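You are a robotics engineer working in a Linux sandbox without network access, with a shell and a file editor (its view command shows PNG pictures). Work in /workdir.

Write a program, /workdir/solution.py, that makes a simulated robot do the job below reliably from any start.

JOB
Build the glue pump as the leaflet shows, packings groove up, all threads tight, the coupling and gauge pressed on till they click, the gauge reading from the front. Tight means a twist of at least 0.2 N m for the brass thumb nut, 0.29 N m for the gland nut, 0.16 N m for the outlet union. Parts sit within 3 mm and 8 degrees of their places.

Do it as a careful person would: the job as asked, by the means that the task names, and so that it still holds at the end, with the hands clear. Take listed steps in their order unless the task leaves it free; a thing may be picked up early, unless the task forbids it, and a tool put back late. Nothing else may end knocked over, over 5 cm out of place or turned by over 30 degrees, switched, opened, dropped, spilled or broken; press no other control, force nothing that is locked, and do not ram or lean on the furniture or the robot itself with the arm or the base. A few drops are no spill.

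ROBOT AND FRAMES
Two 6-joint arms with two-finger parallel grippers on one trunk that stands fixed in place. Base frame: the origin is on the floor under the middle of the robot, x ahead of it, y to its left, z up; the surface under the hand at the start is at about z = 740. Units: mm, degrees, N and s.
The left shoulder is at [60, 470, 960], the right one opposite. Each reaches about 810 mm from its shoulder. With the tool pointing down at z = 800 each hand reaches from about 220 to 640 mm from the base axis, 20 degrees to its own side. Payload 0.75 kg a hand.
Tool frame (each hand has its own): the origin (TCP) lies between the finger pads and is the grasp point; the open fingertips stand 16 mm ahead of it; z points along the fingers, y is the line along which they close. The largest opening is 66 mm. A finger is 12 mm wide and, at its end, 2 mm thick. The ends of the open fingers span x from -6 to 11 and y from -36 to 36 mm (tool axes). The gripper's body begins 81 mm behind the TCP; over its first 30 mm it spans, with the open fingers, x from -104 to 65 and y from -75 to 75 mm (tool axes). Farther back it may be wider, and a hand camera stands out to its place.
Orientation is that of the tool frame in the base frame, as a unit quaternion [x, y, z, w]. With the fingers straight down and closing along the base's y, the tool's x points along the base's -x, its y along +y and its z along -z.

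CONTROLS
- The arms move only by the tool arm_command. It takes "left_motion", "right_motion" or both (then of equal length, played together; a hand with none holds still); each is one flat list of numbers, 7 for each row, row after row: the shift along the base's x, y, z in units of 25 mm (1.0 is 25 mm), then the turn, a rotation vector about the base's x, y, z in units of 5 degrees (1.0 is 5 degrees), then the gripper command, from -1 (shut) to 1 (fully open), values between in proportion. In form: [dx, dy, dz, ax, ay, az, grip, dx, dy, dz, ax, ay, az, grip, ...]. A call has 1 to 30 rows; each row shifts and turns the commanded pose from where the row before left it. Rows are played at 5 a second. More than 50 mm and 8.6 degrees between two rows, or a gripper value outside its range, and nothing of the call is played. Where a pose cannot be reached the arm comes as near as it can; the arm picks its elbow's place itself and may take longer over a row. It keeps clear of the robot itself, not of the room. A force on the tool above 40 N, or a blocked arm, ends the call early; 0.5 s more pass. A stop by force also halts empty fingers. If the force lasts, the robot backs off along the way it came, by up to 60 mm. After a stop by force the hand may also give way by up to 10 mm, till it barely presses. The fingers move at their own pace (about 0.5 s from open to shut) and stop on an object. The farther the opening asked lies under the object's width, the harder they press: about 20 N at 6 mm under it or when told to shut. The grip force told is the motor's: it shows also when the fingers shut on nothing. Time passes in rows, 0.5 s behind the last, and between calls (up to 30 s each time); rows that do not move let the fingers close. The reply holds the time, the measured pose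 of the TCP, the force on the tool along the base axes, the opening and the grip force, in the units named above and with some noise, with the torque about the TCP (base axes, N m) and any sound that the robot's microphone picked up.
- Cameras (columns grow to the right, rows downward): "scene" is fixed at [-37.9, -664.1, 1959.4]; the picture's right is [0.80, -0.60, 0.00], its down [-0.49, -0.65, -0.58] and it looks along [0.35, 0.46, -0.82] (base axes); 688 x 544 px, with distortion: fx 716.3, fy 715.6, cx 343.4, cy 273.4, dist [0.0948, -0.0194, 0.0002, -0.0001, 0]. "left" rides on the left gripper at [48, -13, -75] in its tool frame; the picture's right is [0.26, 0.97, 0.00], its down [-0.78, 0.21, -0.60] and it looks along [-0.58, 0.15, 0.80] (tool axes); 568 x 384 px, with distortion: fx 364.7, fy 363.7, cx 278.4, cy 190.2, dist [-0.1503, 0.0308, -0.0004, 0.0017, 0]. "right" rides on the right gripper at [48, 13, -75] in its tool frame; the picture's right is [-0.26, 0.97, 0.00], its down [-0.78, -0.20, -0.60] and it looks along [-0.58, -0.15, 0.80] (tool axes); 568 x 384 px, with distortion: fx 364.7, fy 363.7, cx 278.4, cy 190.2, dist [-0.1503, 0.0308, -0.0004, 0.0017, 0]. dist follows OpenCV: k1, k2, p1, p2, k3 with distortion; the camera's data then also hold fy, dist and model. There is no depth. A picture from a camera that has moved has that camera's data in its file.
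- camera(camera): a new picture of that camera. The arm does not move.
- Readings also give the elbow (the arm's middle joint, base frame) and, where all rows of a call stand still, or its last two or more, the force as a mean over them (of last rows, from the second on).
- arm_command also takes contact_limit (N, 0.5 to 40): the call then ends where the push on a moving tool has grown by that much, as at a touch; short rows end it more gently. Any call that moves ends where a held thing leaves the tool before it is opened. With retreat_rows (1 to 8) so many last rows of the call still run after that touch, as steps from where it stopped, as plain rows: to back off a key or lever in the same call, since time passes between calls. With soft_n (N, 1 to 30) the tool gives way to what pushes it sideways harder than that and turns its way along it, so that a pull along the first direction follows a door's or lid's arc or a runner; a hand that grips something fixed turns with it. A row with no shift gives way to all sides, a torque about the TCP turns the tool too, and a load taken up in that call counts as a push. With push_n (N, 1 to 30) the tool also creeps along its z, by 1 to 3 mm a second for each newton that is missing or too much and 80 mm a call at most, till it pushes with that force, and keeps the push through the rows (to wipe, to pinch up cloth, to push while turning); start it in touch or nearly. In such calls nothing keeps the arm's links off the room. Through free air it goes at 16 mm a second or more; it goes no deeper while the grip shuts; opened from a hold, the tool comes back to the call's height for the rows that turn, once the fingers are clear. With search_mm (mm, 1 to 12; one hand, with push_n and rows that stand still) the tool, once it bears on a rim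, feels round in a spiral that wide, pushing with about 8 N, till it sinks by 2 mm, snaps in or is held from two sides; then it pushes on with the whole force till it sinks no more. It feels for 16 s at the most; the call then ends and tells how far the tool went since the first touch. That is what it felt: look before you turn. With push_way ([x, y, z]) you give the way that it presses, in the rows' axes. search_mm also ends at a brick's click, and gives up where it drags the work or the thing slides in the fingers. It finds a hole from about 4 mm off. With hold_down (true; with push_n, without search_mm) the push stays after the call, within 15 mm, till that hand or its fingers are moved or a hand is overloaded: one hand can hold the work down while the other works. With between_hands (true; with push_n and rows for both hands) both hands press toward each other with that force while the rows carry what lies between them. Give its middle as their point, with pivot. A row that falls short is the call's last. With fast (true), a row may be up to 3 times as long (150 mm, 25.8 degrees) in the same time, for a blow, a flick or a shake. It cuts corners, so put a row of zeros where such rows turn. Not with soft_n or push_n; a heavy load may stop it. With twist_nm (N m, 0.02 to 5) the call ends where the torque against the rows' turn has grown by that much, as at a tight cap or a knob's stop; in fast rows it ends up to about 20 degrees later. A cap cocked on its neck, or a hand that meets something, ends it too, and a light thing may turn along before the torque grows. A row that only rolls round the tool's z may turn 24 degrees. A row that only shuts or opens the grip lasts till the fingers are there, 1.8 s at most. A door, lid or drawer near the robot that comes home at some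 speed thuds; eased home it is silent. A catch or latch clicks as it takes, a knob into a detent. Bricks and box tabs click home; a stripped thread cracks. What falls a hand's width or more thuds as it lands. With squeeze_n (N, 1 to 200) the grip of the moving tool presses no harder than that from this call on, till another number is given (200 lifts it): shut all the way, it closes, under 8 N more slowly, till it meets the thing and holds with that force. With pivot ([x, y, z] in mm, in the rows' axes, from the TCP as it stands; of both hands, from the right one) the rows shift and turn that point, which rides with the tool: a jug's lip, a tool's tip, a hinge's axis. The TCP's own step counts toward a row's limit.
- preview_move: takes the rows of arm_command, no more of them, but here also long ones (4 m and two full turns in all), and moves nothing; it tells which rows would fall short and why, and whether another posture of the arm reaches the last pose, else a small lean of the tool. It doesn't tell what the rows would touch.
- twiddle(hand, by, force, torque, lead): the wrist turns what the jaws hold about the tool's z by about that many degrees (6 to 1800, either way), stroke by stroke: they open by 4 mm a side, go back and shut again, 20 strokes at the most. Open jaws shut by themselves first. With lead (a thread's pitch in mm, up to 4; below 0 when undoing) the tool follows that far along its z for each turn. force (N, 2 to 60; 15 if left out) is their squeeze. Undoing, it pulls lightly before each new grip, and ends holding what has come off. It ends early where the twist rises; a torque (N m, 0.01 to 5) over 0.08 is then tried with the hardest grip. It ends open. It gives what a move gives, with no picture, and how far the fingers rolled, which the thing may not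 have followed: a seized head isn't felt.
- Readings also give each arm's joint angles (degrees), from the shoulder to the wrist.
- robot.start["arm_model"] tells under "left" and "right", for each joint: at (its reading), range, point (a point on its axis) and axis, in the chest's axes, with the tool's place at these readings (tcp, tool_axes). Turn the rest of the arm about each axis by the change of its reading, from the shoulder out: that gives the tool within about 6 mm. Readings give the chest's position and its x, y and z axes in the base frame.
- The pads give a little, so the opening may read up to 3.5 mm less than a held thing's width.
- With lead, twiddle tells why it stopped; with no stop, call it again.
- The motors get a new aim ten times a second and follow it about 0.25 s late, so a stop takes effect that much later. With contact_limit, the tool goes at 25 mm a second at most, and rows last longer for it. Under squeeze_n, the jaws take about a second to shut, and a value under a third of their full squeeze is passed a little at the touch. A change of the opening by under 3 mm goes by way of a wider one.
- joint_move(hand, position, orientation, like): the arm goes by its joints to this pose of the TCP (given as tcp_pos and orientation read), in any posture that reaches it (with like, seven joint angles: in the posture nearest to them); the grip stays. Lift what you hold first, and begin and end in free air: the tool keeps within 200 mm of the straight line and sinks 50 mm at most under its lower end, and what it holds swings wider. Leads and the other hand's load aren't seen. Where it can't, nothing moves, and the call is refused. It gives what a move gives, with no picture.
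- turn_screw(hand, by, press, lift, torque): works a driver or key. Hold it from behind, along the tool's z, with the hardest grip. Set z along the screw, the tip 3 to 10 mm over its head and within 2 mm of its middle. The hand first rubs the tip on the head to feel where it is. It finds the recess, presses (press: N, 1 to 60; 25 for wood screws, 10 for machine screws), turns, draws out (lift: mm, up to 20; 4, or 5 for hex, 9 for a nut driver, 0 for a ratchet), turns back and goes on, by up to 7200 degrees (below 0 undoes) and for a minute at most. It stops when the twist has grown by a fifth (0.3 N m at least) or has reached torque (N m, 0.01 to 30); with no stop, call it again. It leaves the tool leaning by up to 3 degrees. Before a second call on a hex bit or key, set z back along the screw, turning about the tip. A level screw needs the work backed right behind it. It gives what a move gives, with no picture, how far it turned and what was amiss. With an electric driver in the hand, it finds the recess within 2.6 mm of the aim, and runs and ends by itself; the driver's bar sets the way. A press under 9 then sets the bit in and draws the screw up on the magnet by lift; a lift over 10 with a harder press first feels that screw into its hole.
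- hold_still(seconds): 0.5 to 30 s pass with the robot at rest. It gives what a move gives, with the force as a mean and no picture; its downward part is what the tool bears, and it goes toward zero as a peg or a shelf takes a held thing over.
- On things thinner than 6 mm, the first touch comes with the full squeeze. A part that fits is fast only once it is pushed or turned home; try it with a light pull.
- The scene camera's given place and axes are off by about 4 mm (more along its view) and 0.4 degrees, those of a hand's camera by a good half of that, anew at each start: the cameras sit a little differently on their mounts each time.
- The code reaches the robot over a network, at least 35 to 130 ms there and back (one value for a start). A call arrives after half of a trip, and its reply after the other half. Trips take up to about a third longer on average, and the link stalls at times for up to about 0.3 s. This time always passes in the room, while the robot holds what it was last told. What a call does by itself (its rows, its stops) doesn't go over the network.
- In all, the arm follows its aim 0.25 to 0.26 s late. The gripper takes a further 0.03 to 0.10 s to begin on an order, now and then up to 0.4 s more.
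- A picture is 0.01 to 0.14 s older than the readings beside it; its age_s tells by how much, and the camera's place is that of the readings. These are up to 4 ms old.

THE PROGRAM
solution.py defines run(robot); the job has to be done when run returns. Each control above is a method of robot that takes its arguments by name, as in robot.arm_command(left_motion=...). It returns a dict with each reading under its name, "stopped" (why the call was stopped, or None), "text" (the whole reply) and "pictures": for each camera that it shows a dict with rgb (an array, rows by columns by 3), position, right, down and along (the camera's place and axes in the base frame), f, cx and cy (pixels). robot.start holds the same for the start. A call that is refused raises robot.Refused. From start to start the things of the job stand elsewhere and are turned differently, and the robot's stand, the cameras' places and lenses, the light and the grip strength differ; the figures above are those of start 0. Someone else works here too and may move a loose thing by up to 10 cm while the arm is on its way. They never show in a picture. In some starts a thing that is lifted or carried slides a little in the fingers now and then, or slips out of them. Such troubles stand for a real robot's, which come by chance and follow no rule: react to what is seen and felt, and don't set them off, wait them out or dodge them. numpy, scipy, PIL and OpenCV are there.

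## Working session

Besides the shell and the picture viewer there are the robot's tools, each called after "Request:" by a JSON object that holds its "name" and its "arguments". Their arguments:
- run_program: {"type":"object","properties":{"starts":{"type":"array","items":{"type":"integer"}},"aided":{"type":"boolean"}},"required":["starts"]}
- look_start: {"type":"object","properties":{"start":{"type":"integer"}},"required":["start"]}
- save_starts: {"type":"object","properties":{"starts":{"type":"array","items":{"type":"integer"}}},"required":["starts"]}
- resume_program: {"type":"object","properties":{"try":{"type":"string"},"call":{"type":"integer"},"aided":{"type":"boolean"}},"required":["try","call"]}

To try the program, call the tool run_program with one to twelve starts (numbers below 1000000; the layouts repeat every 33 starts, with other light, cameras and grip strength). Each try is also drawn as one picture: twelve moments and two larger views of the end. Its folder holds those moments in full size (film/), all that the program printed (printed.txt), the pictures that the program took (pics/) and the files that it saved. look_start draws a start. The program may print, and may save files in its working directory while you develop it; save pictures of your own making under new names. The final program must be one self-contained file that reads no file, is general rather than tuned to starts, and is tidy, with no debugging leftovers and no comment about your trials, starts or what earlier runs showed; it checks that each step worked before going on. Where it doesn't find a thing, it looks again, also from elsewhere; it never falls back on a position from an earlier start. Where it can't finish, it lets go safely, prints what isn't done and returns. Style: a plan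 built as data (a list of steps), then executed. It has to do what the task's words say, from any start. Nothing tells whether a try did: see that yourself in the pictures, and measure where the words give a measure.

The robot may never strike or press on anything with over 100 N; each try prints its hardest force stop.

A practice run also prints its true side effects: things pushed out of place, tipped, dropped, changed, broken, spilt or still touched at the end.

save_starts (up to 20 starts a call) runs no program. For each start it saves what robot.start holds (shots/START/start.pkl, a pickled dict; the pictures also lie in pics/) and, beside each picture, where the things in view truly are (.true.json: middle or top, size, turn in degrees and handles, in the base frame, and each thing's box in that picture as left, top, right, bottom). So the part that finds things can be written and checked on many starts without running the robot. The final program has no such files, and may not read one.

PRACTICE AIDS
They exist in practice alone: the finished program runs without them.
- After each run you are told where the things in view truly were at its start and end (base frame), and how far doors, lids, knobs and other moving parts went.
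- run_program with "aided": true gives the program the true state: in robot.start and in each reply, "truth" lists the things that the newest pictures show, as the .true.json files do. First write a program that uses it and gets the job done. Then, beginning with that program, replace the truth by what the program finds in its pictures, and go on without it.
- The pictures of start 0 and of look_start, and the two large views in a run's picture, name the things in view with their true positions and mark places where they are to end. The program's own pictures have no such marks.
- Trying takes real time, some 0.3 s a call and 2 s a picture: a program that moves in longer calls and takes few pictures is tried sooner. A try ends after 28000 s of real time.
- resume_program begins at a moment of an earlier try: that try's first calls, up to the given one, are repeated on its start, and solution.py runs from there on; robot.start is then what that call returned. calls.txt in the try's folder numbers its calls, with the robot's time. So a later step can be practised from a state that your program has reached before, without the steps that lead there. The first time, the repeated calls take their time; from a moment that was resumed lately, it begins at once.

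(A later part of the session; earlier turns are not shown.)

```bash
cd /workdir; cat src/d_world.py
```

```text
from c_sight import *
from scipy.optimize import linear_sum_assignment


# ------------------------------------------------------------------ the table

class Sighting:
    """Where one picture showed a part, kept in the camera's frame so that calibration can move it."""

    def __init__(self, view, body, merit, landmark=None):
        self.view, self.kind, self.merit, self.landmark = view, body.kind, merit, landmark
        self.local = (body.mark() - view.eye) @ view.axes

    def ray(self):
        return self.view.axes @ self.local

    def place(self):
        ray = self.ray()
        return self.view.eye + ray * (TABLE + self.kind.mark[2] - self.view.eye[2]) / ray[2] - self.kind.mark


def calibrate(arms, sightings, tolerance):
    """Fits the arms' joint and camera errors, and the landmarks' places, to the sightings."""
    landmarks = list({id(s.landmark): s.landmark for s in sightings}.values())
    prior = np.tile(np.array([0.6, 0.6, 0.6, 2, 2, 2, 1.5, 1.5, 1.5, 0.3, 0.3, 0.3, 5, 1.5, 1.5]), 2) ** -2
    for _ in range(3):
        normal = np.diag(np.r_[prior, np.full(2 * len(landmarks), 1e-4)])
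        pull = np.r_[-prior * np.concatenate([arm.errors for arm in arms]), np.zeros(2 * len(landmarks))]
        for sighting in sightings:
            view, ray = sighting.view, sighting.ray()
            depth, lever = norm(ray), view.eye + ray - view.at
            sight = np.outer(ray, ray) / depth ** 2
            whiten = (np.eye(3) - sight) / (0.1 + depth / 1200) + sight / (depth * (0.01 + depth / 1500 / sighting.kind.face[2]))
            miss = whiten @ (sighting.landmark.mark() - view.eye - ray)
            rates, first, own = np.zeros((3, len(pull))), 15 * arms.index(view.arm), 30 + 2 * landmarks.index(sighting.landmark)
            rates[:, first:first + 15] = np.c_[np.radians(view.jacobian[:3] + cross(view.jacobian[3:].T, lever).T),
                                               view.hand, np.radians(cross(view.hand.T, ray).T), np.eye(3)]
            rates[:, own:own + 2] = -np.eye(3)[:, :2]
            rates, weight = whiten @ rates, 1 / (1 + miss @ miss / tolerance ** 2)
            normal += weight * rates.T @ rates
            pull += weight * rates.T @ miss
            sighting.miss = miss
        step = np.linalg.solve(normal, pull)
        for arm, change in zip(arms, step[:30].reshape(2, 15)):
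            arm.errors += change
        for landmark, change in zip(landmarks, step[30:].reshape(-1, 2)):
            landmark.base[:2] += change
        for view in {s.view for s in sightings}:
            view.place()
    return normal


def gather(sightings, radius):
    """Gives the sightings of one part a common landmark; returns those seen more than once."""
    kept, left = [], [(s, s.place()) for s in sightings]
    while left:
        groups = [[(s, p) for s, p in left if s.kind is seed.kind and norm(p - at) < radius] for seed, at in left]
        group = max(groups, key=lambda members: sum(s.merit for s, _ in members))
        if len(group) < 2:
            break
        landmark = Body(group[0][0].kind, np.median([p for _, p in group], 0))
        for sighting, _ in group:
            sighting.landmark = landmark
            kept.append(sighting)
        left = [(s, p) for s, p in left if not any(s is member for member, _ in group)]
    return kept


def sightings_in(view, kinds):
    """All that looks like one of these kinds of part, the likeliest first."""
    found = []
    for score, guess in view.candidates(kinds):
        core = guess.kind.pieces[0][0] if guess.kind.pieces else guess.kind
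        body = view.fit(Body(core, guess.base), reach=2, doubt=(5, 5, 4, 1, 1, 1))
        if score * body.support > 0.1:
            found.append(Sighting(view, Body(guess.kind, body.base, body.axes), score * body.support))
    found.sort(key=lambda s: -s.merit * (0.3 if s.kind.ball else 1))
    kept = []
    for sighting in found:
        ray = sighting.ray() / norm(sighting.ray())
        rivals = [other for other in kept if norm(cross(ray, other.ray())) < 0.8 * other.kind.face[2] + 5]
        if all(other.kind.ball or (sighting.merit > 0.7 * other.merit and not sighting.kind.ball) for other in rivals):
            kept.append(sighting)
    return kept


def name_parts(sightings, kinds):
    """One place for each of the kinds listed, so that the sightings agree best with them."""
    spots = []
    for sighting in sorted(sightings, key=lambda s: -s.merit):
        near = [spot for spot in spots if norm(spot[0].place() - sighting.place()) < 12]
        near[0].append(sighting) if near else spots.append([sighting])
    merits = np.array([[sum(s.merit for s in spot if s.kind is kind) for kind in kinds] for spot in spots])
    parts = []
    for row, column in zip(*linear_sum_assignment(np.sqrt(merits.reshape(-1, len(kinds))), maximize=True)):
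        if merits[row, column] > 0.17:
            own = [s for s in spots[row] if s.kind is kinds[column]]
            parts.append(Body(kinds[column], np.average([s.place() for s in own], 0, [s.merit ** 3 for s in own])))
    return parts


class World:
    """What is known of the table: the parts, the wall, the leaflet and the arms' errors."""

    CELL = 5.0
    GRID = np.dstack([*np.mgrid[150:900:CELL, -650:850:CELL], np.full((150, 300), TABLE)])

    def __init__(self, arms):
        self.arms, self.parts, self.anchors = arms, [], []
        self.bare = np.zeros(self.GRID.shape[:2], bool)

    def take_stock(self, views, sightings):
        """Calibrates the arms on the survey's pictures and lists the parts that they show."""
        clear = [s for s in sightings if s.merit > 0.25 and not s.kind.ball]
        for radius, tolerance in (30, 15), (20, 6), (10, 3), (5, 2):
            calibrate(self.arms, gather(clear, radius), tolerance)
        kinds = [FOOT] + [kind for kind, count in LOOSE.items() for _ in range(count)]
        tall = [part for part in name_parts(sightings, kinds) if part.kind.height > 40]
        for part in tall:
            self.find_heading(part, views)
        sightings = [s for s in sightings if not s.kind.ball or not any(
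            part.blocks(s.place() + s.kind.mark + np.eye(3) * 2, s.view.eye).any() for part in tall)]
        self.parts = name_parts(sightings, kinds)
        for part in self.parts:
            self.find_heading(part, views)
        self.anchors = []
        for part in self.parts:
            for kind, at in part.kind.pieces or [(part.kind, (0, 0, 0))]:
                landmark = Body(kind, part.point(*at)) if part.kind.pieces else part
                for view in views:
                    self.anchor(view, landmark, [other for other in self.parts if other is not part])
        calibrate(self.arms, self.anchors, 2)
        for part in self.parts:
            if part.kind.pieces:
                self.refit(part, views)
        self.map_table(views)

    def anchor(self, view, landmark, others):
        """Adds what the view shows of a landmark to the calibration."""
        mark = landmark.mark()
        if not landmark.kind.ball and norm(mark - view.eye) < 480 and view.shows(view.pixels(mark[None]))[0]:
            others = [other for other in others if norm(other.base - landmark.base) < other.kind.radius + other.kind.height + 30]
            body = view.fit(landmark, others, doubt=(2, 2, 3, 0.2, 0.2, 1))
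            if body.support > 0.45 and body.shown > 0.7:
                self.anchors.append(Sighting(view, body, body.support, landmark))

    @staticmethod
    def find_heading(part, views):
        near = [view for view in views if norm(part.mark() - view.eye) < 480] or views
        if part.kind is GAUGE:
            part.axes = spin(np.argmax(sum(view.needle(part) for view in near)) - NEEDLE)
        elif part.kind.pieces:
            part.axes = spin(np.argmax(sum(view.turned_to_fit(part) for view in near)))

    @staticmethod
    def refit(part, views):
        fits = [view.fit(part, reach=2) for view in views if norm(part.mark() - view.eye) < 480]
        best = max(fits + [part], key=lambda fit: fit.support * fit.shown)
        part.base, part.axes = best.base, best.axes

    def map_table(self, views):
        """Finds the bare table, and from it the wall at its end and the leaflet."""
        x, y = self.GRID[..., 0], self.GRID[..., 1]
        surely = (x > 380) & (y > -400) & (y < 580) & ((x < 570) | (abs(y - 50) > 280))
        for view in views:
            pixels = view.pixels(self.GRID)
            seen = view.shows(pixels) & (norm(self.GRID - view.eye, axis=2) < 520)
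            colours = sample(cv2.blur(view.rgb, (3, 3)), pixels)
            table = seen & (likeness(colours, view.table_colour())["table"] > 0.5) & (colours.min(2) < 235)
            if (seen & surely).sum() > 500 and table[seen & surely].mean() > 0.4:
                self.bare |= ndimage.binary_opening(table, iterations=2)
        ends = (y[0] > 560) & (self.bare[(x[:, 0] > 350) & (x[:, 0] < 750)].mean(0) < 0.25)
        self.wall = y[0][ends].min(initial=850) - self.CELL
        taken = ~self.bare
        for part in self.parts:
            for at, radius, _ in columns(part):
                taken &= norm(self.GRID[..., :2] - at, axis=2) > radius + 12
        leaflet = ndimage.binary_opening(taken & (x > 530) & (y > -300) & (y < 400), iterations=5)
        leaflet = leaflet.astype(np.uint8)
        if leaflet.any():
            cv2.fillConvexPoly(leaflet, cv2.convexHull(cv2.findNonZero(leaflet)), 1)
        self.from_leaflet = (ndimage.distance_transform_edt(1 - leaflet) - ndimage.distance_transform_edt(leaflet)) * self.CELL
        self.from_clutter = (ndimage.distance_transform_edt(~ndimage.binary_opening(taken, iterations=2)) - 0.5) * self.CELL

    def distances(self, field, points):
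        return ndimage.map_coordinates(field, ((points[:, :2] - self.GRID[0, 0, :2]) / self.CELL).T, order=1, mode="nearest")

    def crowding(self, points, pillars):
        """A penalty for these points of a hand coming near the pillars, other clutter, the wall or the leaflet."""
        height = points[:, 2] - TABLE
        gaps = [np.maximum(self.distances(self.from_clutter, points), height - 13).min() + 4]
        x, y, radius, top = pillars[norm(pillars[:, :2] - points[0, :2], axis=1) < 170].T[:, :, None]
        low = points[points[:, 2] < top.max(initial=0) + 4].T
        gaps.append(np.maximum(np.hypot(low[0] - x, low[1] - y) - radius, 2 * (low[2] - top)).min(initial=99))
        leaflet = self.distances(self.from_leaflet, points) + np.minimum(height / 5, 15)
        far = min((self.wall - points[:, 1]).min(), leaflet.min())
        return max(8 - min(gaps), 0) ** 2 * 1.5 + max(35 - far, 0) ** 2 / 10


def columns(body):
    """Upright cylinders (middle, radius, top) that together hold the body."""
    found = {}
    for x, y, r0, z0, r1, z1 in body.kind.cones:
        for r, z in (r0, z0), (r1, z1):
            found[x, y, r] = max(z, found.get((x, y, r), 0))
    if len(body.kind.lines):
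        found.update({(x, y, 27): 20 for x in np.linspace(-100, 100, 7) for y in (-27, 11, 49)})
    if body.kind is CASTING:
        found.update({(0.65 * x, 0.65 * y, 10): 19 for x, y, _ in CORNERS})
    return [(body.point(x, y, z)[:2], r, body.point(x, y, z)[2]) for (x, y, r), z in found.items()
            if not any(key[:2] == (x, y) and key[2] > r and top >= z for key, top in found.items())]


def hand_points(opening):
    """Points over the hand's surface, in the tool's frame."""
    stations = np.array([[np.interp(-z, -FINGER[:, 0], column) for column in FINGER.T] for z in np.arange(16, -78, -6)])
    points = [(x, side * (opening / 2 + y), z) for z, x0, x1, *ys in stations for x in np.linspace(x0, x1, 4)
              for y in ys for side in (-1, 1)]
    for x0, x1, half, z0, z1 in ((-20, 20, 76, -100, -77), (42, 66, 25, -93, -72), (-115, -22, 28, -140, -92),
                                 (-35, 35, 35, -220, -100)):
        points += [(x, y, z) for x in np.linspace(x0, x1, 7) for y in np.linspace(-half, half, 9) for z in (z0, z1)]
    return np.array(points)
```

```bash
cd /workdir; cat src/e_hands.py
```

```text
from d_world import *
from collections import namedtuple


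# ------------------------------------------------------------------ looking, picking and placing

SURVEY = [(460, 140, 990, -75, 15), (425, 205, 1010, -110, -20), (275, 210, 1005, -75, -15), (270, 110, 1000, -15, -15),
          (290, 390, 1025, -20, -20), (325, 405, 955, 75, -10), (500, 400, 990, 70, -15), (385, 460, 1000, 25, -10),
          (510, 480, 1000, -45, -15), (520, 310, 1005, -15, 15)]
PARK = (310, 420, 1040, -15, 0)
TIPS = 16.0
BEARINGS = np.arange(0, 360, 12)
LEANS = (0, -12, 8, 15, 22, 29, 36, 43)
OPEN_HAND = hand_points(WIDEST)


def into_body(arm, joints):
    """How far the hand would reach into the room that the robot keeps free round its own body."""
    position, axes, _ = arm.forward(joints)
    x, y, z = (position + OPEN_HAND @ axes.T).T
    return np.minimum(183 - x, np.where(abs(abs(y) - 470) < 130, 940, 840) - z).max()


class Grip:
    """How a part is held: its width there, and the fingertips' height above its underside."""

    def __init__(self, width, height, spare=14.0, squeeze=200, x=3.5, y=0.0):
        self.width, self.height, self.open, self.squeeze = width, height, min(width + spare, WIDEST), squeeze
        self.x, self.y = x, y

    def holds(self, opening):
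        return max(self.width - 4, 2) < opening < self.width + 2.5

    def tool_at(self, base, axes):
        """Where the tool stands with the lowest corner of its tips at the grip's height."""
        corner = 4.7 * abs(axes[2, 0])
        return base + (self.height + min(corner, 1.5)) * UP - axes @ [self.x, self.y, TIPS]


GRIPS = {SEAT: Grip(30, 8.5), LARGE_BALL: Grip(19, 6), CAGE: Grip(37, 22), CYLINDER: Grip(44.6, 65),
         GASKET: Grip(4.8, 3.5, squeeze=6, x=4.4, y=25), PISTON: Grip(12, 80), CASTING: Grip(36, 26), NUT: Grip(27, 6.5, x=1.5),
         RING: Grip(26, 2), BLUE: Grip(26, 2), WHITE: Grip(26, 2), GLAND: Grip(46, 9, x=1), COUPLING: Grip(22, 8),
         SMALL_BALL: Grip(14, 4), UNION: Grip(30, 18.5, x=1), GAUGE: Grip(43, 18)}


Load = namedtuple("Load", "part axes held")  # the part and the tool's axes as it was taken; the part in the tool's frame


class Hands:
    """The two arms at the table."""

    def __init__(self, robot):
        self.robot = robot
        self.arms = [Arm(robot, "left"), Arm(robot, "right")]
        self.world = World(self.arms)
        self.active, self.load, self.views = None, None, {}

    def look(self, arm):
        self.views[arm] = View(arm, self.robot.camera(camera=arm.name)["pictures"][arm.name])
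        return self.views[arm]

    @staticmethod
    def listed_pose(arm, x, y, z, bearing, lean):
        side = np.sign(arm.shoulder[1])
        return np.array([x, side * y, z], float), hand_axes(side * bearing, lean)

    def survey(self):
        views = []
        for arm in self.arms:
            arm.regain_aim()
        self.arms[1].go(self.arms[1].swing(*self.listed_pose(self.arms[1], *PARK)))
        for arm in self.arms:
            for pose in SURVEY:
                arm.go(arm.swing(*self.listed_pose(arm, *pose)), rest=2)
                views.append(self.look(arm))
            arm.go(arm.swing(*self.listed_pose(arm, *PARK)))
        self.world.take_stock(views, [s for view in views for s in sightings_in(view, [*LOOSE, FOOT])])

    def bodies(self, but=None):
        return [body for body in self.world.parts if body is not but]

    def pillars(self, bodies):
        return np.array([(*at, radius, top) for body in bodies for at, radius, top in columns(body)])

    def park(self):
        arm, self.active = self.active, None
        if arm:
            self.carry(arm, *self.listed_pose(arm, *PARK), WIDEST)

    def travel(self, arm, position, axes, opening=None):
        if arm is not self.active:
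            self.park()
        self.active = arm
        self.carry(arm, position, axes, opening)

    def carry(self, arm, position, axes, opening=None):
        """Goes up, over all that stands on the table, clear of wall and leaflet, and down."""
        at, turned = arm.pose()
        hang = GRIPS[self.load.part.kind].height if self.load else 0
        height = max(body.base[2] + body.kind.height for body in self.bodies()) + TIPS + hang + 25
        if at[2] < height - 10:
            arm.go(arm.line(arm.within_reach(np.r_[at[:2], height], turned), turned), rest=0)
        if not arm.sure:
            arm.regain_aim()
        arm.grip = arm.grip if opening is None else opening
        limits = np.array([450, self.world.wall - 150])
        first = arm.within_reach(np.r_[np.minimum(at[:2], limits), max(height, at[2])], turned)
        last = arm.within_reach(np.r_[np.minimum(position[:2], limits), max(height, position[2])], axes)
        path = arm.line(first, turned, 40) if norm(first[:2] - arm.pose()[0][:2]) > 5 else [arm.joints]
        path += arm.swing(last, axes, path[-1])
        path += arm.line(arm.within_reach(np.r_[position[:2], last[2]], axes), axes, 40, path[-1])
        arm.go(path, rest=0)
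        arm.go(arm.line(position, axes), rest=2)

    def awkwardness(self, arm, lean, body, opening, bodies, rise=45.0):
        """For each bearing, counted from the body's heading, what speaks against holding it there; 100 is too much."""
        grip, points, costs = GRIPS[body.kind], hand_points(opening), np.full(len(BEARINGS), 1000.0)
        pillars = self.pillars(bodies)
        pillars = pillars[norm(pillars[:, :2] - body.base[:2], axis=1) > 4]
        for index, bearing in enumerate(BEARINGS + heading(body.axes[:, 0])):
            axes = hand_axes(bearing, lean)
            position = grip.tool_at(body.base, axes)
            wrist = position - WRIST * axes[:, 2] - arm.shoulder
            stretch = max(norm(wrist), norm(wrist + rise * UP))
            if stretch < REACH + 8 and norm(wrist[:2]) > 130:
                try:
                    joints = arm.solve(position, axes)
                except Trouble:
                    continue
                margin = np.minimum(joints - arm.limits[:, 0], arm.limits[:, 1] - joints)
                costs[index] = (max(stretch - 530, 0) ** 2 / 150 + (np.maximum(25 - margin, 0) ** 2).sum() / 4
                                + max(28 - joints[4], 0) ** 2 / 3 + max(into_body(arm, joints) + 6, 0) ** 2
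                                + abs(joints[5]) / 50 + abs(joints[3]) / 10
                                + self.world.crowding(position + points @ axes.T, pillars))
        return costs

    @staticmethod
    def best_leg(kind, take, put):
        """The cheapest pair of bearings that leaves the part turned as wanted: (cost, to take, to put)."""
        total = take[:, None] + put + 1e4 * ((BEARINGS[:, None] - BEARINGS) % (kind.period or 12) != 0)
        first, second = np.unravel_index(total.argmin(), total.shape)
        return total.min(), BEARINGS[first], BEARINGS[second]

    def plan_move(self, part, goal, lean_cost=0.6):
        """How to bring the part to goal, or first to a free spot: (arm, axes to take, axes to put, where)."""
        grip, bodies = GRIPS[part.kind], self.bodies(part)
        ways = [(arm, lean) for arm in self.arms for lean in LEANS]
        put = {way: self.awkwardness(*way, goal, grip.width + 9, bodies) + lean_cost * abs(way[1]) for way in ways}
        take = {way: self.awkwardness(*way, part, grip.open, bodies) + 0.1 * abs(way[1]) for way in ways}
        cost, way, where = min(((self.best_leg(part.kind, take[way], put[way]), way, goal) for way in ways), key=lambda x: x[0])
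        giver, taker = min(ways, key=lambda way: take[way].min()), min(ways, key=lambda way: put[way].min())
        least = cost[0] - 25
        if take[giver].min() + put[taker].min() < least:
            for spot in self.free_spots(part, giver, taker):
                down, up = (self.awkwardness(*way, spot, grip.open, bodies) for way in (giver, taker))
                for steps in range(len(BEARINGS) if part.kind.period else 1):
                    first = self.best_leg(part.kind, take[giver], np.roll(down, -steps))
                    total = first[0] + self.best_leg(part.kind, np.roll(up, -steps), put[taker])[0]
                    if total < least:
                        least, cost, way, where = total, first, giver, Body(part.kind, spot.base, spin(BEARINGS[steps]))
        note("plan", kind=part.kind.name, arm=way[0].name, lean=way[1], cost=cost, relay=None if where is goal else where.base, least=least)
        if cost[0] > 400:
            raise Trouble(f"no hand can move the {part.kind.name} to its place")
        return (way[0], hand_axes(heading(part.axes[:, 0]) + cost[1], way[1]),
                hand_axes(heading(where.axes[:, 0]) + cost[2], way[1]), where)

    def free_spots(self, part, *ways):
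        """A few places on the bare table, well within the reach of the arms."""
        spots = self.world.GRID[::4, ::4].reshape(-1, 3)
        room = np.minimum(self.world.distances(self.world.from_clutter, spots), spots[:, 0] - 230)
        for body in self.bodies():
            for at, radius, top in columns(body):
                room = np.minimum(room, norm(spots[:, :2] - at, axis=1) - radius - min(top - TABLE, 90) / 3)
        costs = np.maximum(part.kind.radius + 35 - room, 0) ** 2 / 5 + 1e4 * (room < part.kind.radius + 12)
        for arm, lean in ways:
            reach = norm((spots - arm.shoulder)[:, :2], axis=1) - WRIST * np.sin(np.radians(abs(lean)))
            costs += np.maximum(reach - 500, 0) ** 2 / 150
        for _ in range(3):
            spot = spots[costs.argmin()]
            if costs.min() < 1e4:
                yield Body(part.kind, spot)
            costs += 1e4 * (norm(spots - spot, axis=1) < 50)

    def look_from(self, arm, positions, axes, body, near=None):
        """Takes a picture from that of the tool's positions which is free and shows most of the body."""
        opening = arm.opening if self.load else WIDEST
        view, points = self.views[arm].imagined(arm.joints, opening), hand_points(opening)
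        pillars, choices = self.pillars(self.bodies(body) + [body]), []
        for wanted, merit in positions:
            position = arm.within_reach(wanted, axes)
            try:
                joints = arm.solve(position, axes)
            except Trouble:
                continue
            others = [self.in_world(self.load.held, position, axes)] if self.load else []
            others += [other for other in self.bodies(body) if norm((other.base - body.base)[:2]) < other.kind.radius + other.kind.height]
            shown = len(view.imagined(joints, opening).edges(body, others, 8, near)[0])
            choices.append((merit * 8 * shown ** 0.5 - self.world.crowding(position + points @ axes.T, pillars)
                            - max(into_body(arm, joints) + 4, 0) ** 2 - max(20 - joints[4], 0) ** 2, position))
        if not choices:
            raise Trouble(f"the {arm.name} hand cannot look at the {body.kind.name}")
        self.travel(arm, max(choices, key=lambda choice: choice[0])[1], axes, None if self.load else WIDEST)
        return self.look(arm)

    def look_at(self, arm, body, axes, spot=None):
        """Takes a picture of the body from above a spot, its top unless given."""
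        spot = body.base + body.kind.height * UP if spot is None else spot
        ahead = max(22, body.kind.radius)
        positions = [(spot + z * UP + axes[:, 0] * [1, 1, 0] * (ahead + x - 70 * axes[2, 0]) + axes[:, 1] * y,
                      1 - np.hypot(x, y) / 150) for x in (-20, 0, 20) for y in (-20, 0, 20) for z in (50, 75, 105, 140)]
        return self.look_from(arm, positions, axes, body)

    def search_for(self, part):
        """Looks for a part that is no longer where it was, from several sides."""
        arm = min(self.arms, key=lambda arm: norm(part.base - arm.shoulder))
        outward = heading(part.base - arm.shoulder)
        for swerve, back, height in (0, 70, 960), (-70, 110, 990), (70, 110, 990), (0, 190, 1010), (0, 0, 1000):
            axes = hand_axes(outward + swerve, -12)
            position = np.r_[np.clip(part.base[:2] + back * axes[:2, 0], [250, -600], [500, self.world.wall - 140]), height]
            self.travel(arm, arm.within_reach(position, axes), axes, WIDEST)
            view = self.look(arm)
            found = [s for s in sightings_in(view, [*LOOSE, FOOT]) if s.kind is part.kind and s.merit > 0.2
                     and not any(other.blocks(s.place()[None] + s.kind.mark - UP, view.eye)[0]
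                                 or norm(other.base - s.place()) < 15 for other in self.bodies(part))]
            note("search", view, *[Body(s.kind, s.place()) for s in found], merits=[round(s.merit, 2) for s in found])
            if found:
                part.base = max(found, key=lambda s: s.merit).place()
                self.world.find_heading(part, [view])
                return
        raise Trouble(f"the {part.kind.name} was not found")

    def lower(self, arm, point, goal, axes, gap):
        """Brings a point of the tool down onto goal: first to gap above it, and from there straight down."""
        arm.go(arm.line(goal + gap * UP - axes @ point, axes, 15))
        arm.trim(point, goal, 0.9)
        for short in 2.0, 0.0:
            position, turned = arm.pose()
            sink = (goal - position - turned @ point)[2] + short
            if sink < -0.4:
                arm.lift(sink, 8)

    def fetch(self, part, goal, **options):
        """Takes the part so that it can be put at goal; returns the tool's axes for that."""
        for _ in range(6):
            arm, axes, put_axes, where = self.plan_move(part, goal, **options)
            view = self.look_at(arm, part, axes)
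            seen = view.fit(part, self.bodies(part), reach=8)
            if part.kind is GAUGE:
                self.world.find_heading(seen, [view])
            note("pick", view, seen, moved=seen.base - part.base, yaw=heading(seen.axes[:, 0]))
            if seen.support < 0.33:
                self.search_for(part)
                continue
            turned = wrap(heading(seen.axes[:, 0]) - heading(part.axes[:, 0]))
            part.base, part.axes = seen.base, seen.axes
            if abs(turned) > 12:
                continue
            self.pick(arm, part, spin(turned) @ axes)
            if where is goal:
                return put_axes
            self.set_down(where, put_axes)
        raise Trouble(f"the {part.kind.name} could not be picked up")

    def pick(self, arm, part, axes):
        grip = GRIPS[part.kind]
        arm.grip = grip.open
        self.lower(arm, np.zeros(3), grip.tool_at(part.base, axes), axes, part.kind.height - grip.height + 7)
        position, turned = arm.pose()
        arm.set_grip(0, squeeze_n=grip.squeeze)
        note("grip", opening=arm.opening, force=arm.reply[arm.name + "_finger_force"], miss=position - grip.tool_at(part.base, axes))
        if not grip.holds(arm.opening):
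            arm.set_grip(grip.open)
            raise Trouble(f"the fingers did not close on the {part.kind.name}")
        self.world.parts.remove(part)
        self.load = Load(part, axes, Body(part.kind, (part.base - position) @ turned * [1, 0, 1] + [0, grip.y, 0], turned.T @ part.axes))
        arm.lift(20, 10)

    def set_down(self, where, axes):
        arm, (part, _, held) = self.active, self.load
        self.travel(arm, where.base + 25 * UP - axes @ held.base, axes)
        self.lower(arm, held.base, where.base, axes, 8)
        self.let_go()
        part.base, part.axes = where.base, where.axes
        self.world.parts.append(part)

    def let_go(self):
        kind, self.load = self.load.part.kind, None
        self.active.set_grip(GRIPS[kind].width + 9)
        self.active.lift(kind.height - GRIPS[kind].height + 12, 15, learn=False)

    @staticmethod
    def in_world(held, position, axes):
        return Body(held.kind, position + axes @ held.base, axes @ held.axes)

    def see_held(self, view):
        """Learns from the picture how the part sits in the fingers."""
        held = self.load.held
        if not held.kind.ball:
            seen = view.fit(self.in_world(held, view.at, view.hand), reach=3, doubt=(2, 1.5, 1, 1, 3, 3), frame=view.hand)
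            if held.kind is GAUGE:
                seen.axes = spin(wrap(np.argmax(view.needle(seen)) - NEEDLE - heading(seen.axes[:, 0]))) @ seen.axes
            base, axes = (seen.base - view.at) @ view.hand, view.hand.T @ seen.axes
            note("held", view, seen, moved=base - held.base, tilt=turn_between(held.axes, axes))
            held.base, held.axes = base, axes
        return self.in_world(held, view.at, view.hand)
```

```bash
cd /workdir; cat src/f_job.py; cat dev/lab.py dev/x.py dev/mock.py dev/s.sh dev/pic.py
```

```text
from e_hands import *


# ------------------------------------------------------------------ the job

# at: the part's place in the foot's frame. entries: the heights of its underside at which it starts onto something.
# release: the height at which the fingers leave it. thread: its turns, and the twist that counts as tight.
Step = namedtuple("Step", "kind at entries release put_on fasten thread", defaults=[None, None])

PLAN = [
    Step(SEAT, (0, 0, 20), [26.5], 20, "seat"),
    Step(LARGE_BALL, (0, 0, 30.5), [36], 32, "drop"),
    Step(CAGE, (0, 0, 28), [49, 36], 28, "seat"),
    Step(CYLINDER, (0, 0, 20), [62], 20, "seat"),
    Step(GASKET, (0, 0, 82), [96], 92.5, "hook"),
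    Step(PISTON, (0, 0, 61.5), [96], 61.5, "seat"),
    Step(CASTING, (0, 0, 90), [162, 115], 90, "seat"),
    *[Step(NUT, (x, y, 107.3), [121], 114.5, "drop", "tighten", (6, 0.2)) for x, y, _ in CORNERS],
    Step(RING, (0, 0, 107), [162], 133, "drop"),
    Step(BLUE, (0, 0, 115), [162], 133, "drop"),
    Step(WHITE, (0, 0, 123), [162], 133, "drop"),
    Step(BLUE, (0, 0, 131), [162], 133, "drop"),
    Step(GLAND, (0, 0, 123), [162], 129, "drop", "tighten", (4, 0.29)),
    Step(COUPLING, (0, 0, 151.5), [162], 155, "press"),
    Step(SMALL_BALL, (*BOSS_AT[:2], 30), [34], 32.5, "drop"),
    Step(UNION, (*BOSS_AT[:2], 20.5), [44, 34], 25, "drop", "tighten", (3, 0.16)),
    Step(GAUGE, (*NIPPLE_AT[:2], 26), [38], 30, "press"),
]


class Job(Hands):
    """Builds the pump, step by step."""

    @property
    def pump(self):
        return next(part for part in self.world.parts if len(part.kind.lines))

    def place_of(self, step, pump=None, height=None):
        pump = pump or self.pump
        return Body(step.kind, pump.point(*step.at[:2], step.at[2] if height is None else height), pump.axes)

    def pump_with(self, step, height=None):
        pieces = [*self.pump.kind.pieces, (step.kind, (*step.at[:2], step.at[2] if height is None else height))]
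        return Body(Kind("pump", face=FOOT.face, pieces=pieces, lines=FOOT.lines), self.pump.base, self.pump.axes)

    def carry_out(self, step):
        self.persist(self.put_on, step)
        if step.fasten:
            self.turned = 0.0
            self.persist(getattr(self, step.fasten), step)
        self.pump.kind = self.pump_with(step).kind

    def persist(self, action, *arguments):
        for tries_left in range(3, -1, -1):
            try:
                return action(*arguments)
            except Trouble as trouble:
                print(f"{trouble}" + "; trying again" * bool(tries_left))
                note("TROUBLE", why=trouble)
                self.recover()
                if not tries_left:
                    raise

    def recover(self):
        """Brings the hand up, and what it still holds back to where it was taken."""
        arm = self.active
        if self.load and GRIPS[self.load.part.kind].holds(arm.opening):
            arm.lift(15, 5, learn=False)
            self.set_down(self.load.part, self.load.axes)
        elif self.load:
            part, self.load = self.load.part, None
            part.base = np.r_[arm.pose()[0][:2], TABLE]
            self.world.parts.append(part)
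        elif arm and arm.grip < arm.opening:
            arm.set_grip(arm.opening + 10)

    # ---------------------------------------------------------- putting a part on

    def put_on(self, step):
        parts = [part for part in self.world.parts if part.kind is step.kind]
        if not parts:
            raise Trouble(f"no {step.kind.name} was found")
        axes = self.fetch(min(parts, key=lambda part: norm(part.base - self.pump.base)), self.place_of(step))
        arm = self.active
        for _ in range(3):
            goal, axes = self.aim(arm, axes, step)
            if getattr(self, step.put_on)(arm, goal, axes, step):
                self.let_go()
                if not step.fasten:
                    self.inspect(arm, axes, step)
                return
            note("FAILED entry", self.look(arm), truth=self.truth(goal))
            arm.relax()
            arm.lift(10, 5, learn=False)
        raise Trouble(f"the {step.kind.name} did not go on")

    def aim(self, arm, axes, step):
        """Shows the held part and its place to the camera together: (its place, the axes that hold it upright)."""
        held, entry = self.load.held, self.place_of(step, height=step.entries[0]).base
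        near, level = (entry, max(32, step.kind.radius + 16)), spin(heading(axes[:, 1]) - 90)
        positions = [(entry + 26 * UP - axes @ held.base + level @ [x, y, 0], 1 - np.hypot(x, y) / 200)
                     for x in range(-16, 17, 8) for y in range(-40, 41, 10)]
        view = self.look_from(arm, positions, axes, self.pump, near)
        part = self.see_held(view)
        pump = view.fit(self.pump, [part], 4, (2, 2, 1, 0.01, 0.01, 0.6), near=near)
        goal = self.place_of(step, pump)
        note("aim", view, pump, part, moved=goal.base - self.place_of(step).base, yaw=heading(pump.axes[:, 0]) - heading(self.pump.axes[:, 0]))
        axes = turn(np.degrees(cross(axes @ held.axes[:, 2], UP))) @ axes
        if step.kind.period:
            axes = spin(wrap(heading(goal.axes[:, 0]) - heading(axes @ held.axes[:, 0]), step.kind.period)) @ axes
        return goal, axes

    def height(self, arm):
        """How high above the table the held part's underside is."""
        return arm.rates(self.load.held.base)[0][2] - TABLE

    def enter(self, arm, goal, axes, height):
        """Starts the held part onto what stands at that height under it; tells whether it went on."""
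        point, entry = self.load.held.base, np.r_[goal.base[:2], TABLE + height]
        if self.height(arm) > height + 16 and norm((arm.rates(point)[0] - entry)[:2]) > 5:
            arm.go(arm.line(entry + 16 * UP - axes @ point, axes, 15), rest=0)
        arm.go(arm.line(entry + 4.5 * UP - axes @ point, axes, 10))
        arm.trim(point, entry, 0.4, arc=True)
        self.where(arm, entry, "hover")
        arm.sink(point, entry[2] - 6)
        self.where(arm, entry, "sunk")
        for width in 1.1, 1.6:
            if self.height(arm) < height - 3.5:
                return True
            arm.sink(point, entry[2] - 6)
            arm.wiggle(width)
            self.where(arm, entry, "wiggled")
        return self.height(arm) < height - 3.5

    def drop(self, arm, goal, axes, step):
        """Brings the held part down to where the fingers leave it; tells whether it got there."""
        point, end = self.load.held.base, np.r_[goal.base[:2], TABLE + step.release]
        if step.kind.ball:
            self.lower(arm, point, end, axes, 10)
        elif not all(self.enter(arm, goal, axes, height) for height in step.entries):
            return False
        elif self.height(arm) > step.release + 2:
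            arm.go(arm.line(end - axes @ point, axes, 5), learn=False)
        self.where(arm, end, "down")
        return self.height(arm) < step.release + 5

    def seat(self, arm, goal, axes, step):
        if not all(self.enter(arm, goal, axes, height) for height in step.entries):
            return False
        point, end = self.load.held.base, np.r_[goal.base[:2], TABLE + step.release]
        arm.go(arm.line(end - axes @ point, axes, 5), learn=False)
        self.where(arm, end, "down")
        arm.push(point, end, 4)
        self.where(arm, end, "push")
        if self.height(arm) > step.release + 2:
            arm.wiggle(1.1)
            self.where(arm, end, "wiggled")
        arm.relax()
        return self.height(arm) < step.release + 3

    def hook(self, arm, goal, axes, step):
        """Hooks the far side of a ring over a rim, and then draws the held side over it."""
        point, rim, out = self.load.held.base, np.r_[goal.base[:2], TABLE + step.entries[0]], axes[:, 1]
        tilted = turn(cross(UP, out) * 8) @ axes
        arm.go(arm.line(rim + 8 * UP + 3 * out - tilted @ point, tilted, 15))
        arm.trim(point, rim + 3 * out, 0.5)
        for down, over, turned in (1.5, 3, tilted), (2.5, -2, tilted), (3.5, -2, axes):
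            arm.go(arm.line(rim - down * UP + over * out - turned @ point, turned, 2.5), learn=False)
            self.where(arm, rim, "hook")
        return self.height(arm) < step.entries[0]

    def press(self, arm, goal, axes, step):
        """Presses the held part on, harder and harder, till it is heard to click."""
        if not self.drop(arm, goal, axes, step):
            return False
        arm.heard.clear()
        for force in np.arange(3, 27, 2.5):
            arm.push(self.load.held.base, goal.base, force)
            self.where(arm, goal.base, f"press {force}")
            if arm.heard or self.height(arm) < step.at[2] - 5:
                break
        note("pressed", self.look(arm), truth=self.truth(goal), heard=arm.heard)
        arm.relax()
        return True

    def look_at_pump(self, arm, axes, step, goal):
        top = np.r_[goal.base[:2], max(TABLE + step.entries[0], goal.base[2] + step.kind.height)]
        self.world.parts.append(goal)
        try:
            return self.look_at(arm, goal, axes, top)
        finally:
            self.world.parts.remove(goal)

    def inspect(self, arm, axes, step, height=None):
        """Looks at the part on the pump; returns it as seen."""
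        goal = self.place_of(step, height=height)
        view = self.look_at_pump(arm, axes, step, goal)
        pump = view.fit(self.pump, [goal], 4, (2, 2, 1, 0.01, 0.01, 0.6), near=(goal.mark(), 75))
        note("pump", view, pump, goal, moved=pump.base - self.pump.base)
        goal = self.place_of(step, pump, height)
        fits = [view.fit(Body(step.kind, goal.base + rise * UP, goal.axes), [pump], doubt=(0.7, 0.7, 3, 2, 2, 2)) for rise in range(0, 16, 3)]
        seen = max(fits, key=lambda fit: fit.support)
        note("inspect", view, seen, pump, d=seen.base - goal.base, all=" ".join(f"{f.support:.2f}@{f.base[2] - goal.base[2]:.1f}" for f in fits), truth=self.truth(goal))
        return seen

    def where(self, arm, at, tag):
        note(tag, d=arm.rates(self.load.held.base)[0] - at, F=np.array(arm.reply[arm.name + "_contact_force"]), op=arm.opening)

    def truth(self, goal):
        return lab_truth(self.robot, goal)

    # ---------------------------------------------------------- making it fast

    def strokes(self, part):
        """The arm, lean and bearings, from first to last, that allow the widest stroke round the part."""
        grip, choices = GRIPS[part.kind], []
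        for arm in self.arms:
            for lean in LEANS:
                costs = self.awkwardness(arm, lean, Body(part.kind, part.base), grip.width + 10, self.bodies(), 25)
                for first in range(len(BEARINGS)):
                    run = np.roll(costs, -first)
                    for count in range(2, 16):
                        choices.append((run[:count + 1].max() + 250 / count + abs(lean) + 8 * (arm is not self.active),
                                        arm, lean, BEARINGS[first] + 12 * count, BEARINGS[first]))
        best = min(choices, key=lambda choice: choice[0])
        note("strokes", cost=best[0], arm=best[1].name, lean=best[2], first=best[3], last=best[4])
        return best[1:]

    def tighten(self, step):
        """Screws the part down stroke by stroke, till the twist has risen or the pads have long slipped."""
        grip, (turns, tight) = GRIPS[step.kind], step.thread
        arm, lean, first, last = self.strokes(self.place_of(step, height=step.release))
        middle, goal = hand_axes((first + last) / 2, lean), self.place_of(step, height=step.release)
        view = self.look_at_pump(arm, middle, step, goal)
        seen = view.fit(goal, [self.pump], 6, (4, 4, 1.5, 1, 1, 1))
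        note("nut", view, seen, self.pump, moved=seen.base - goal.base, truth=self.truth(goal))
        if seen.support < 0.25:
            raise Trouble(f"the {step.kind.name} is not on its thread")
        base, bearing, free, rises = seen.base, (first + last) / 2, {}, []
        descent = (step.release - step.at[2]) / turns / 360

        def turn_to(end, holding):
            path, count = [arm.joints], int(abs(end - bearing) / (14 if holding else 24)) + 1
            for between in np.linspace(bearing, end, count + 1)[1:]:
                self.turned += holding * (bearing - end) / count
                base[2] = TABLE + max(step.release - descent * self.turned, step.at[2])
                axes = hand_axes(between, lean)
                path.append(arm.solve(grip.tool_at(base, axes), axes, path[-1]))
            arm.go(path[1:], rest=2 * holding, learn=not holding, fast=True)
            return end

        def centre():
            position, axes = arm.pose()
            base[:2] += axes[:2, 1] * ((position + TIPS * axes[:, 2] - base)[:2] @ axes[:2, 1])

        arm.grip, base[2] = grip.width + 10, TABLE + max(step.release - descent * self.turned, step.at[2])
        self.lower(arm, np.zeros(3), grip.tool_at(base, middle), middle, step.kind.height - grip.height + 7)
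        while (len(rises) < 3 or max(rises) < tight) and self.turned < 400 * turns + 360:
            bearing = turn_to(first, False)
            arm.set_grip(0, squeeze_n=200)
            if not grip.holds(arm.opening):
                raise Trouble(f"the fingers did not close on the {step.kind.name}")
            centre()
            closing_in, twists = self.turned > 360 * turns - 2 * (first - last) - 30, []
            for end in np.linspace(first, last, (first - last + 8) // 30 + 1 if closing_in else 3)[1:]:
                bearing = turn_to(end, True)
                rise = arm.twist() - free.setdefault(end, arm.twist())
                twists.append(f"{arm.twist():.2f}/{rise:.2f}")
                if rise > max(0.6 * tight, 0.12) and self.turned > 340 * turns:
                    rises.append(rise)
                    break
                centre()
            note("stroke", turned=self.turned, twists=" ".join(twists), op=arm.opening, d=arm.pose()[0] - grip.tool_at(base, arm.pose()[1]), c=base - seen.base * 0 - goal.base)
            arm.set_grip(grip.width + 10)
        turn_to((first + last) / 2, False)
        arm.lift(step.kind.height - grip.height + 12, 15, learn=False)
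        note("tightened", rises=np.round(rises, 2).tolist(), turned=self.turned)
        self.inspect(arm, middle, step)


def run(robot):
    job, left = Job(robot), list(PLAN)
    try:
        job.survey()
        while left:
            job.carry_out(left[0])
            del left[0]
            note("DONE", state=job)
    except Trouble:
        print("Not done: " + ", ".join(step.kind.name for step in left))
    job.park()
"""development harness: notes, overlays, checkpoints"""
import sys,pickle,time,builtins,os; sys.path[:0]=['/workdir/dev','/workdir/src']
import numpy as np,cv2
np.set_printoptions(suppress=True,precision=1,linewidth=200,floatmode='fixed')
LOG=[]; N=[0]
class Rec:
    def __init__(s,robot): s._r=robot; s.start=robot.start; s.Refused=robot.Refused; s.n=0; s.last=None; s.log=[]
    def __getattr__(s,n):
        if n.startswith('__'): raise AttributeError(n)
        f=getattr(s._r,n)
        def g(**kw):
            r=f(**kw); s.n+=1; s.last=r
            if 'truth' in r: s.truth=r['truth']
            t=r['text']; extra=[l for l in t.split('\n') if not any(l.startswith(k) for k in('clock','left_','right_','chest'))]
            with open('replies.txt','a') as o: o.write(f"{s.n} {n} {({k:v for k,v in kw.items() if 'motion' not in k})} t={r.get('clock')} {' | '.join(extra) if n!='camera' else ''}\n")
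            return r
        return g
ROBOT=[None]
def fmt(v): return f'{v:.2f}' if isinstance(v,(float,np.floating)) else str(v)
def lab_truth(robot,goal):
    return ' '.join(f"{t['name'].split()[-1]}({t['centre'][0]:.0f},{t['centre'][1]:.0f},{t['centre'][2]-740:.0f} t{t['tilt']} y{t['yaw']:.0f})" for t in getattr(robot,'truth',[]) if NAMES.get(t['name'])==goal.kind.name and np.linalg.norm(np.array(t['centre'][:2])-goal.base[:2])<25)
NAMES={'pump foot':'pump foot','ceramic valve seat':'valve seat','large steel ball':'large ball','brass ball cage':'ball cage','pump cylinder':'cylinder','orange gasket':'gasket','pump piston':'piston','top casting':'top casting','support ring':'support ring','blue packing':'blue packing','white packing':'white packing','small steel ball':'small ball','brass thumb nut':'thumb nut','gland nut':'gland nut','red rod coupling':'coupling','outlet union':'outlet union','pressure gauge':'gauge'}
builtins.lab_truth=lab_truth
def note(tag,view=None,*bodies,**kw):
    if 'state' in kw:
        job=kw['state']; k=len(job.pump.kind.pieces)-6
        with open(f'cp_{k}.pkl','wb') as f: P(f).dump((ROBOT[0].n,job))
        kw=dict(step=k,clock=job.active.reply['clock'] if job.active else 0)
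    s=f"{ROBOT[0].n if ROBOT[0] else ''} {tag} "+' '.join(f'[{b.kind.name} {b.base} s{b.support:.2f} v{b.shown:.2f}]' for b in bodies)+' '+' '.join(f'{k}={fmt(v)}' for k,v in kw.items())
    if view is not None:
        N[0]+=1; s+=f' #{N[0]}'; sc=1.5; W=np.array([567,383]); im=cv2.resize(np.ascontiguousarray(view.rgb[::-1,::-1,::-1]),None,fx=sc,fy=sc,interpolation=cv2.INTER_CUBIC)
        for b in bodies:
            for p in view.edges(b,[o for o in bodies if o is not b],5)[1]: cv2.circle(im,tuple(((W-p+.5)*sc*16-8).astype(int).tolist()),12,(255,0,255),-1,cv2.LINE_AA,4)
        os.makedirs('ov',exist_ok=True); cv2.putText(im,f'{N[0]} {tag}',(5,20),0,.7,(0,255,255),2); cv2.imwrite(f'ov/{N[0]:03d}.jpg',im)
        r=view.arm.robot; view.arm.robot=None
        pickle.dump((tag,view,[(b.kind.name,b.base,b.axes) for b in bodies]),open(f'ov/{N[0]:03d}.pkl','wb')); view.arm.robot=r
    with open('notes.txt','a') as o: o.write(s+'\n')
builtins.note=note
import b_shapes
KINDS={k.name:k for k in vars(b_shapes).values() if isinstance(k,b_shapes.Kind)}
class P(pickle.Pickler):
    def persistent_id(s,o):
        if isinstance(o,Rec): return 'robot'
        if isinstance(o,b_shapes.Kind) and KINDS.get(o.name) is o: return o.name
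        if isinstance(o,np.ndarray) and o.shape[:2]==(384,568): return 'none'
class U(pickle.Unpickler):
    def persistent_load(s,i): return ROBOT[0] if i=='robot' else None if i=='none' else KINDS[i]
def save(name,state):
    with open(f'cp_{name}.pkl','wb') as f: P(f).dump((ROBOT[0].n,state))
    note('checkpoint '+str(name))
def restore(path):
    n,state=U(open(path,'rb')).load()
    if ROBOT[0]: ROBOT[0].n=n
    return state
def begin(robot): ROBOT[0]=Rec(robot); return ROBOT[0]
import a_arm
_follow=a_arm.Arm.go
def follow(self,path,*a,**kw):
    q0=self.joints.copy(); a0=self.aim.copy(); r=_follow(self,path,*a,**kw)
    with open('follow.txt','a') as o: o.write(f"{ROBOT[0].n if ROBOT[0] else 0} {self.name[0]} n{len(path)} "+' '.join(k+'='+','.join(f'{x:.2f}' for x in v) for k,v in dict(want=path[-1]-q0,daim=self.aim-a0,got=self.joints-q0,lead=self.aim-self.joints,sag=self.sag,fr=self.friction,q=self.joints).items())+'\n')
    return r
a_arm.Arm.go=follow
import lab; from f_job import *
import f_job
def load(path):
    H=lab.restore(path)
    for v in H.views.values():
        v.rgb=np.zeros((384,568,3),np.uint8); v.free=v.beside_fingers()
    return H
def go_on(job,upto=99):
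    left=PLAN[len(job.pump.kind.pieces)-6:upto]
    try:
        while left:
            job.carry_out(left[0]); del left[0]; note("DONE",state=job)
    except Trouble as t: print("Not done",t)
    job.park()
"""offline dry run of the planner: no contacts, no vision"""
import sys,pickle,json,glob,time,os,builtins; sys.path[:0]=['/workdir/dev','/workdir/src']
import lab; from f_job import *
import f_job,c_sight,e_hands,a_arm
KIND={n:lab.KINDS[k] for n,k in lab.NAMES.items()}
def things(s):
    T={}
    for f in glob.glob(f'/workdir/shots/{s}/pics/*.true.json'):
        d=json.load(open(f))
        for t in (d if isinstance(d,list) else d['things']): T[t['name'],round(t['centre'][0]/4),round(t['centre'][1]/4)]=t
    return list(T.values())
class Mock:
    class Refused(Exception): pass
    def __init__(s,n):
        s.start=pickle.load(open(f'/workdir/shots/{n}/start.pkl','rb')); s.start.setdefault('text',''); s.k={h:Arm(s,h) for h in('left','right')}
        s.q={h:a.joints.copy() for h,a in s.k.items()}; s.c={h:a.forward(a.joints)[:2] for h,a in s.k.items()}; s.a=dict(s.q); s.op={h:66. for h in s.k}; s.t=0; s.n=0; s.job=None; s.worst={}
    def reply(s,text=''):
        r=dict(stopped=None,text=text,clock=round(s.t))
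        for h,a in s.k.items():
            p,R,_=a.forward(s.q[h]); r.update({h+'_tcp_pos':p,h+'_orientation':Rotation.from_matrix(R).as_quat(),h+'_joint angles':np.insert(s.q[h],2,0).tolist(),h+'_opening':s.op[h],h+'_contact_force':np.zeros(3),h+'_wrist_torque':np.zeros(3),h+'_finger_force':0})
        return r
    def move(s,h):
        a=s.k[h]; s.a[h]=a.inverse(*s.c[h],s.a[h]); sh=a.shares(s.q[h]); c=s.a[h]-sh[0]*a.SAG; s.q[h]=np.clip(s.q[h],c-sh[1]*a.FRICTION,c+sh[1]*a.FRICTION)
        s.bad('limit',-np.minimum(s.a[h]-a.limits[:,0],a.limits[:,1]-s.a[h]).min()); s.bad('body',into_body(a,s.q[h])-3)
        if s.job and s.job.world.parts:
            p,R,_=a.forward(s.q[h]); P=p+hand_points(s.op[h])@R.T; W=s.job.world; x,y,r,top=s.job.pillars(s.job.bodies()).T[:,:,None]
            far=(np.hypot(x-p[0],y-p[1])>35)[:,0]
            s.bad('hit',-np.maximum(np.hypot(P[:,0]-x,P[:,1]-y)-r,P[:,2]-top)[far].min()+2)
            s.bad('wall',P[:,1].max()-W.wall+5); s.bad('leaflet',-(W.distances(W.from_leaflet,P)+np.minimum((P[:,2]-TABLE)/5,40))[P[:,2]<1010].min(initial=99)); s.bad('table',TABLE-P[:,2].min())
    def bad(s,k,v):
        if v>0: s.worst[k]=max(s.worst.get(k,0),round(v))
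    def arm_command(s,left_motion=None,right_motion=None,fast=False,**kw):
        h='left' if left_motion else 'right'; rows=np.reshape(left_motion or right_motion,(-1,7)); s.n+=1; m=3 if fast else 1
        assert len(rows)<=30
        if (norm(rows[:,:3],axis=1)*25>50*m).any() or (norm(rows[:,3:6],axis=1)*5>8.6*m).any(): raise s.Refused('row too long')
        for r in rows:
            p,R=s.c[h]; s.c[h]=(p+r[:3]*25,turn(r[3:6]*5)@R); s.op[h]=(r[6]+1)*33 or s.width; s.move(h); s.t+=.2
        s.t+=.6
        return s.reply()
    def joint_move(s,hand,position,orientation,like):
        s.c[hand]=np.array(position),Rotation.from_quat(orientation).as_matrix(); s.move(hand); s.t+=1; return s.reply()
    def hold_still(s,seconds): return s.reply()
    def camera(s,camera):
        a=s.k[camera]; p,R,_=a.forward(s.q[camera]); C=R@a.mount[1]; s.pics+=1
        return dict(pictures={camera:dict(s.start['pictures'][camera],position=p+R@a.mount[0],right=C[:,0],down=C[:,1],along=C[:,2])})
    pics=0; width=20
def fit(self,guess,others=(),*a,near=None,**kw):
    b=Body(guess.kind,guess.base,guess.axes); b.support=.6; b.shown=self.edges(b,others,8,near)[3]; return b
View.fit=fit; World.find_heading=staticmethod(lambda *a:None)
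View.needle=lambda self,g:np.arange(360)==int(NEEDLE+heading(g.axes[:,0]))%360
Grip.holds=lambda s,o:True
def survey(job):
    M=job.robot; W=job.world; T=things(M.layout); rng=np.random.default_rng(M.layout)
    for a in job.arms: a.regain_aim(); a.go(a.swing(*job.listed_pose(a,*PARK))); job.look(a)
    for t in T:
        k=KIND.get(t['name'])
        if k:
            ax=spin(t['yaw']); b=np.r_[t['centre'][:2],TABLE]-(ax@[0,11,0] if k is FOOT else 0)
            if sum(p.kind is k for p in W.parts)<LOOSE.get(k,1) and all(norm(p.base-b)>10 for p in W.parts): W.parts.append(Body(k,b,ax))
    for k,c in LOOSE.items():
        while sum(p.kind is k for p in W.parts)<c:
            b=np.r_[rng.uniform(230,540),rng.uniform(-400,550),TABLE]
            if all(norm(p.base-b)>p.kind.radius+k.radius+35 for p in W.parts): W.parts.append(Body(k,b,spin(rng.uniform(0,360))))
    W.wall=max(max(p.base[1] for p in W.parts)+70,600); F=job.pump.base; leaf=(W.GRID[...,0]>max(F[0]+170,575))&(abs(W.GRID[...,1]-F[1])<150)
    for p in W.parts: leaf&=norm(W.GRID-p.base,axis=2)>70
    W.from_leaflet=(ndimage.distance_transform_edt(~leaf)-ndimage.distance_transform_edt(leaf))*5; W.from_clutter=W.from_leaflet*0+99
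Job.survey=survey
def dry(n,verbose):
    M=Mock(n); M.layout=n; job=M.job=Job(M); out=[]; st={'turned':0}
    def note(tag,view=None,*b,**kw):
        if tag=='plan': out.append(f"{kw['arm'][0]}{kw['lean']}:{kw['cost'][0]:.0f}{'R' if kw['relay'] is not None else ''}")
        if tag=='strokes': out.append(f"S{kw['arm'][0]}{kw['lean']}/{kw['first']-kw['last']}:{kw['cost']:.0f}"); st['turned']=0
        if tag=='stroke': st['turned']=kw['turned']
        if tag=='TROUBLE': out.append('!'+str(kw['why']))
        if tag in('aim','pick') and b[0].shown<(.15 if tag=='aim' else .6): out.append(f'{tag}{b[0].shown:.2f}')
    builtins.note=note; Arm.twist=lambda s:.5*(job.turned>1400); Arm.push=lambda s,*a:s.heard.append('heard: snap')
    job.survey(); t0=time.time(); line=[]
    for step in PLAN:
        M.worst={}; out.clear(); M.width=GRIPS[step.kind].width
        try: job.carry_out(step)
        except Trouble as t: out.append('FAIL'); job.load=None; job.pump.kind=job.pump_with(step).kind
        line.append(step.kind.name.split()[-1][:4]+' '+' '.join(out)+(str(M.worst).replace("'",'').replace(' ','') if M.worst else ''))
    print(n,f't={M.t:.0f} calls={M.n} pics={M.pics} cpu={time.time()-t0:.0f} |',' | '.join(line),flush=True)
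if __name__=='__main__':
    builtins.print_=print; f_job.print=lambda *a:None
    for n in sys.argv[1:]: dry(int(n),0)
#!/bin/bash
# s.sh RUN "kind" stepno [lines] [width]
bash /workdir/dev/n.sh $1 0 99999 330 | awk -v k="$2" -v n=$3 'n>1 && $0 ~ "DONE step="(n-1)" "{f=1;next} n==1{f=1} f{print} $0 ~ "DONE step="n" "{exit}' | grep -v "trim tries=[0-2]\|pump \[pump" | sed 's/\[pump[a-z ]* \[[^]]*\] \(s[0-9.]*\)[^]]*\]/P\1/; s/\[[a-z][a-z ]* \[[^]]*\] \(s[0-9.]*\) \(v[0-9.]*\)\]/\1 \2/; s/cost=((\([0-9]*\)[^,]*,/c\1/; s/all=.*truth//; s/least=.*//' | cut -c1-${5:-125} | head -${4:-30}
import sys,pickle,glob,json,time,re; sys.path[:0]=['/workdir/dev','/workdir/src']
import lab
from f_job import *
from sheet import sheet
from data import draw,NAMES
class R: pass
def pictures(run):
    out=[]
    for f in sorted(glob.glob(f'/workdir/runs/{run}/pics/*.json'),key=lambda f:int(f.split('/')[-1].split('_')[0])):
        if 'true' in f: continue
        n,h=f.split('/')[-1][:-5].split('_'); p=json.load(open(f)); p['file']=f[:-4]+'png'; out.append((int(n),h,p))
    return out
def survey_views(run,count=20):
    P=pictures(run); st=pickle.load(open(f"/workdir/shots/{int(run.split('start')[1])%33}/start.pkl",'rb')); r=R(); r.start=st
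    A={h:Arm(r,h) for h in('left','right')}; V=[]
    for n,h,p in [x for x in P if x[0]>0 and x[1]!='scene'][:count]:
        p['rgb']=cv2.imread(p['file'])[...,::-1].copy(); a=A[h]; hand=camera_axes(p)@a.mount[1].T
        a.joints=a.solve(p['position']-hand@a.mount[0],hand); V.append(View(a,p))
    return A,V
```

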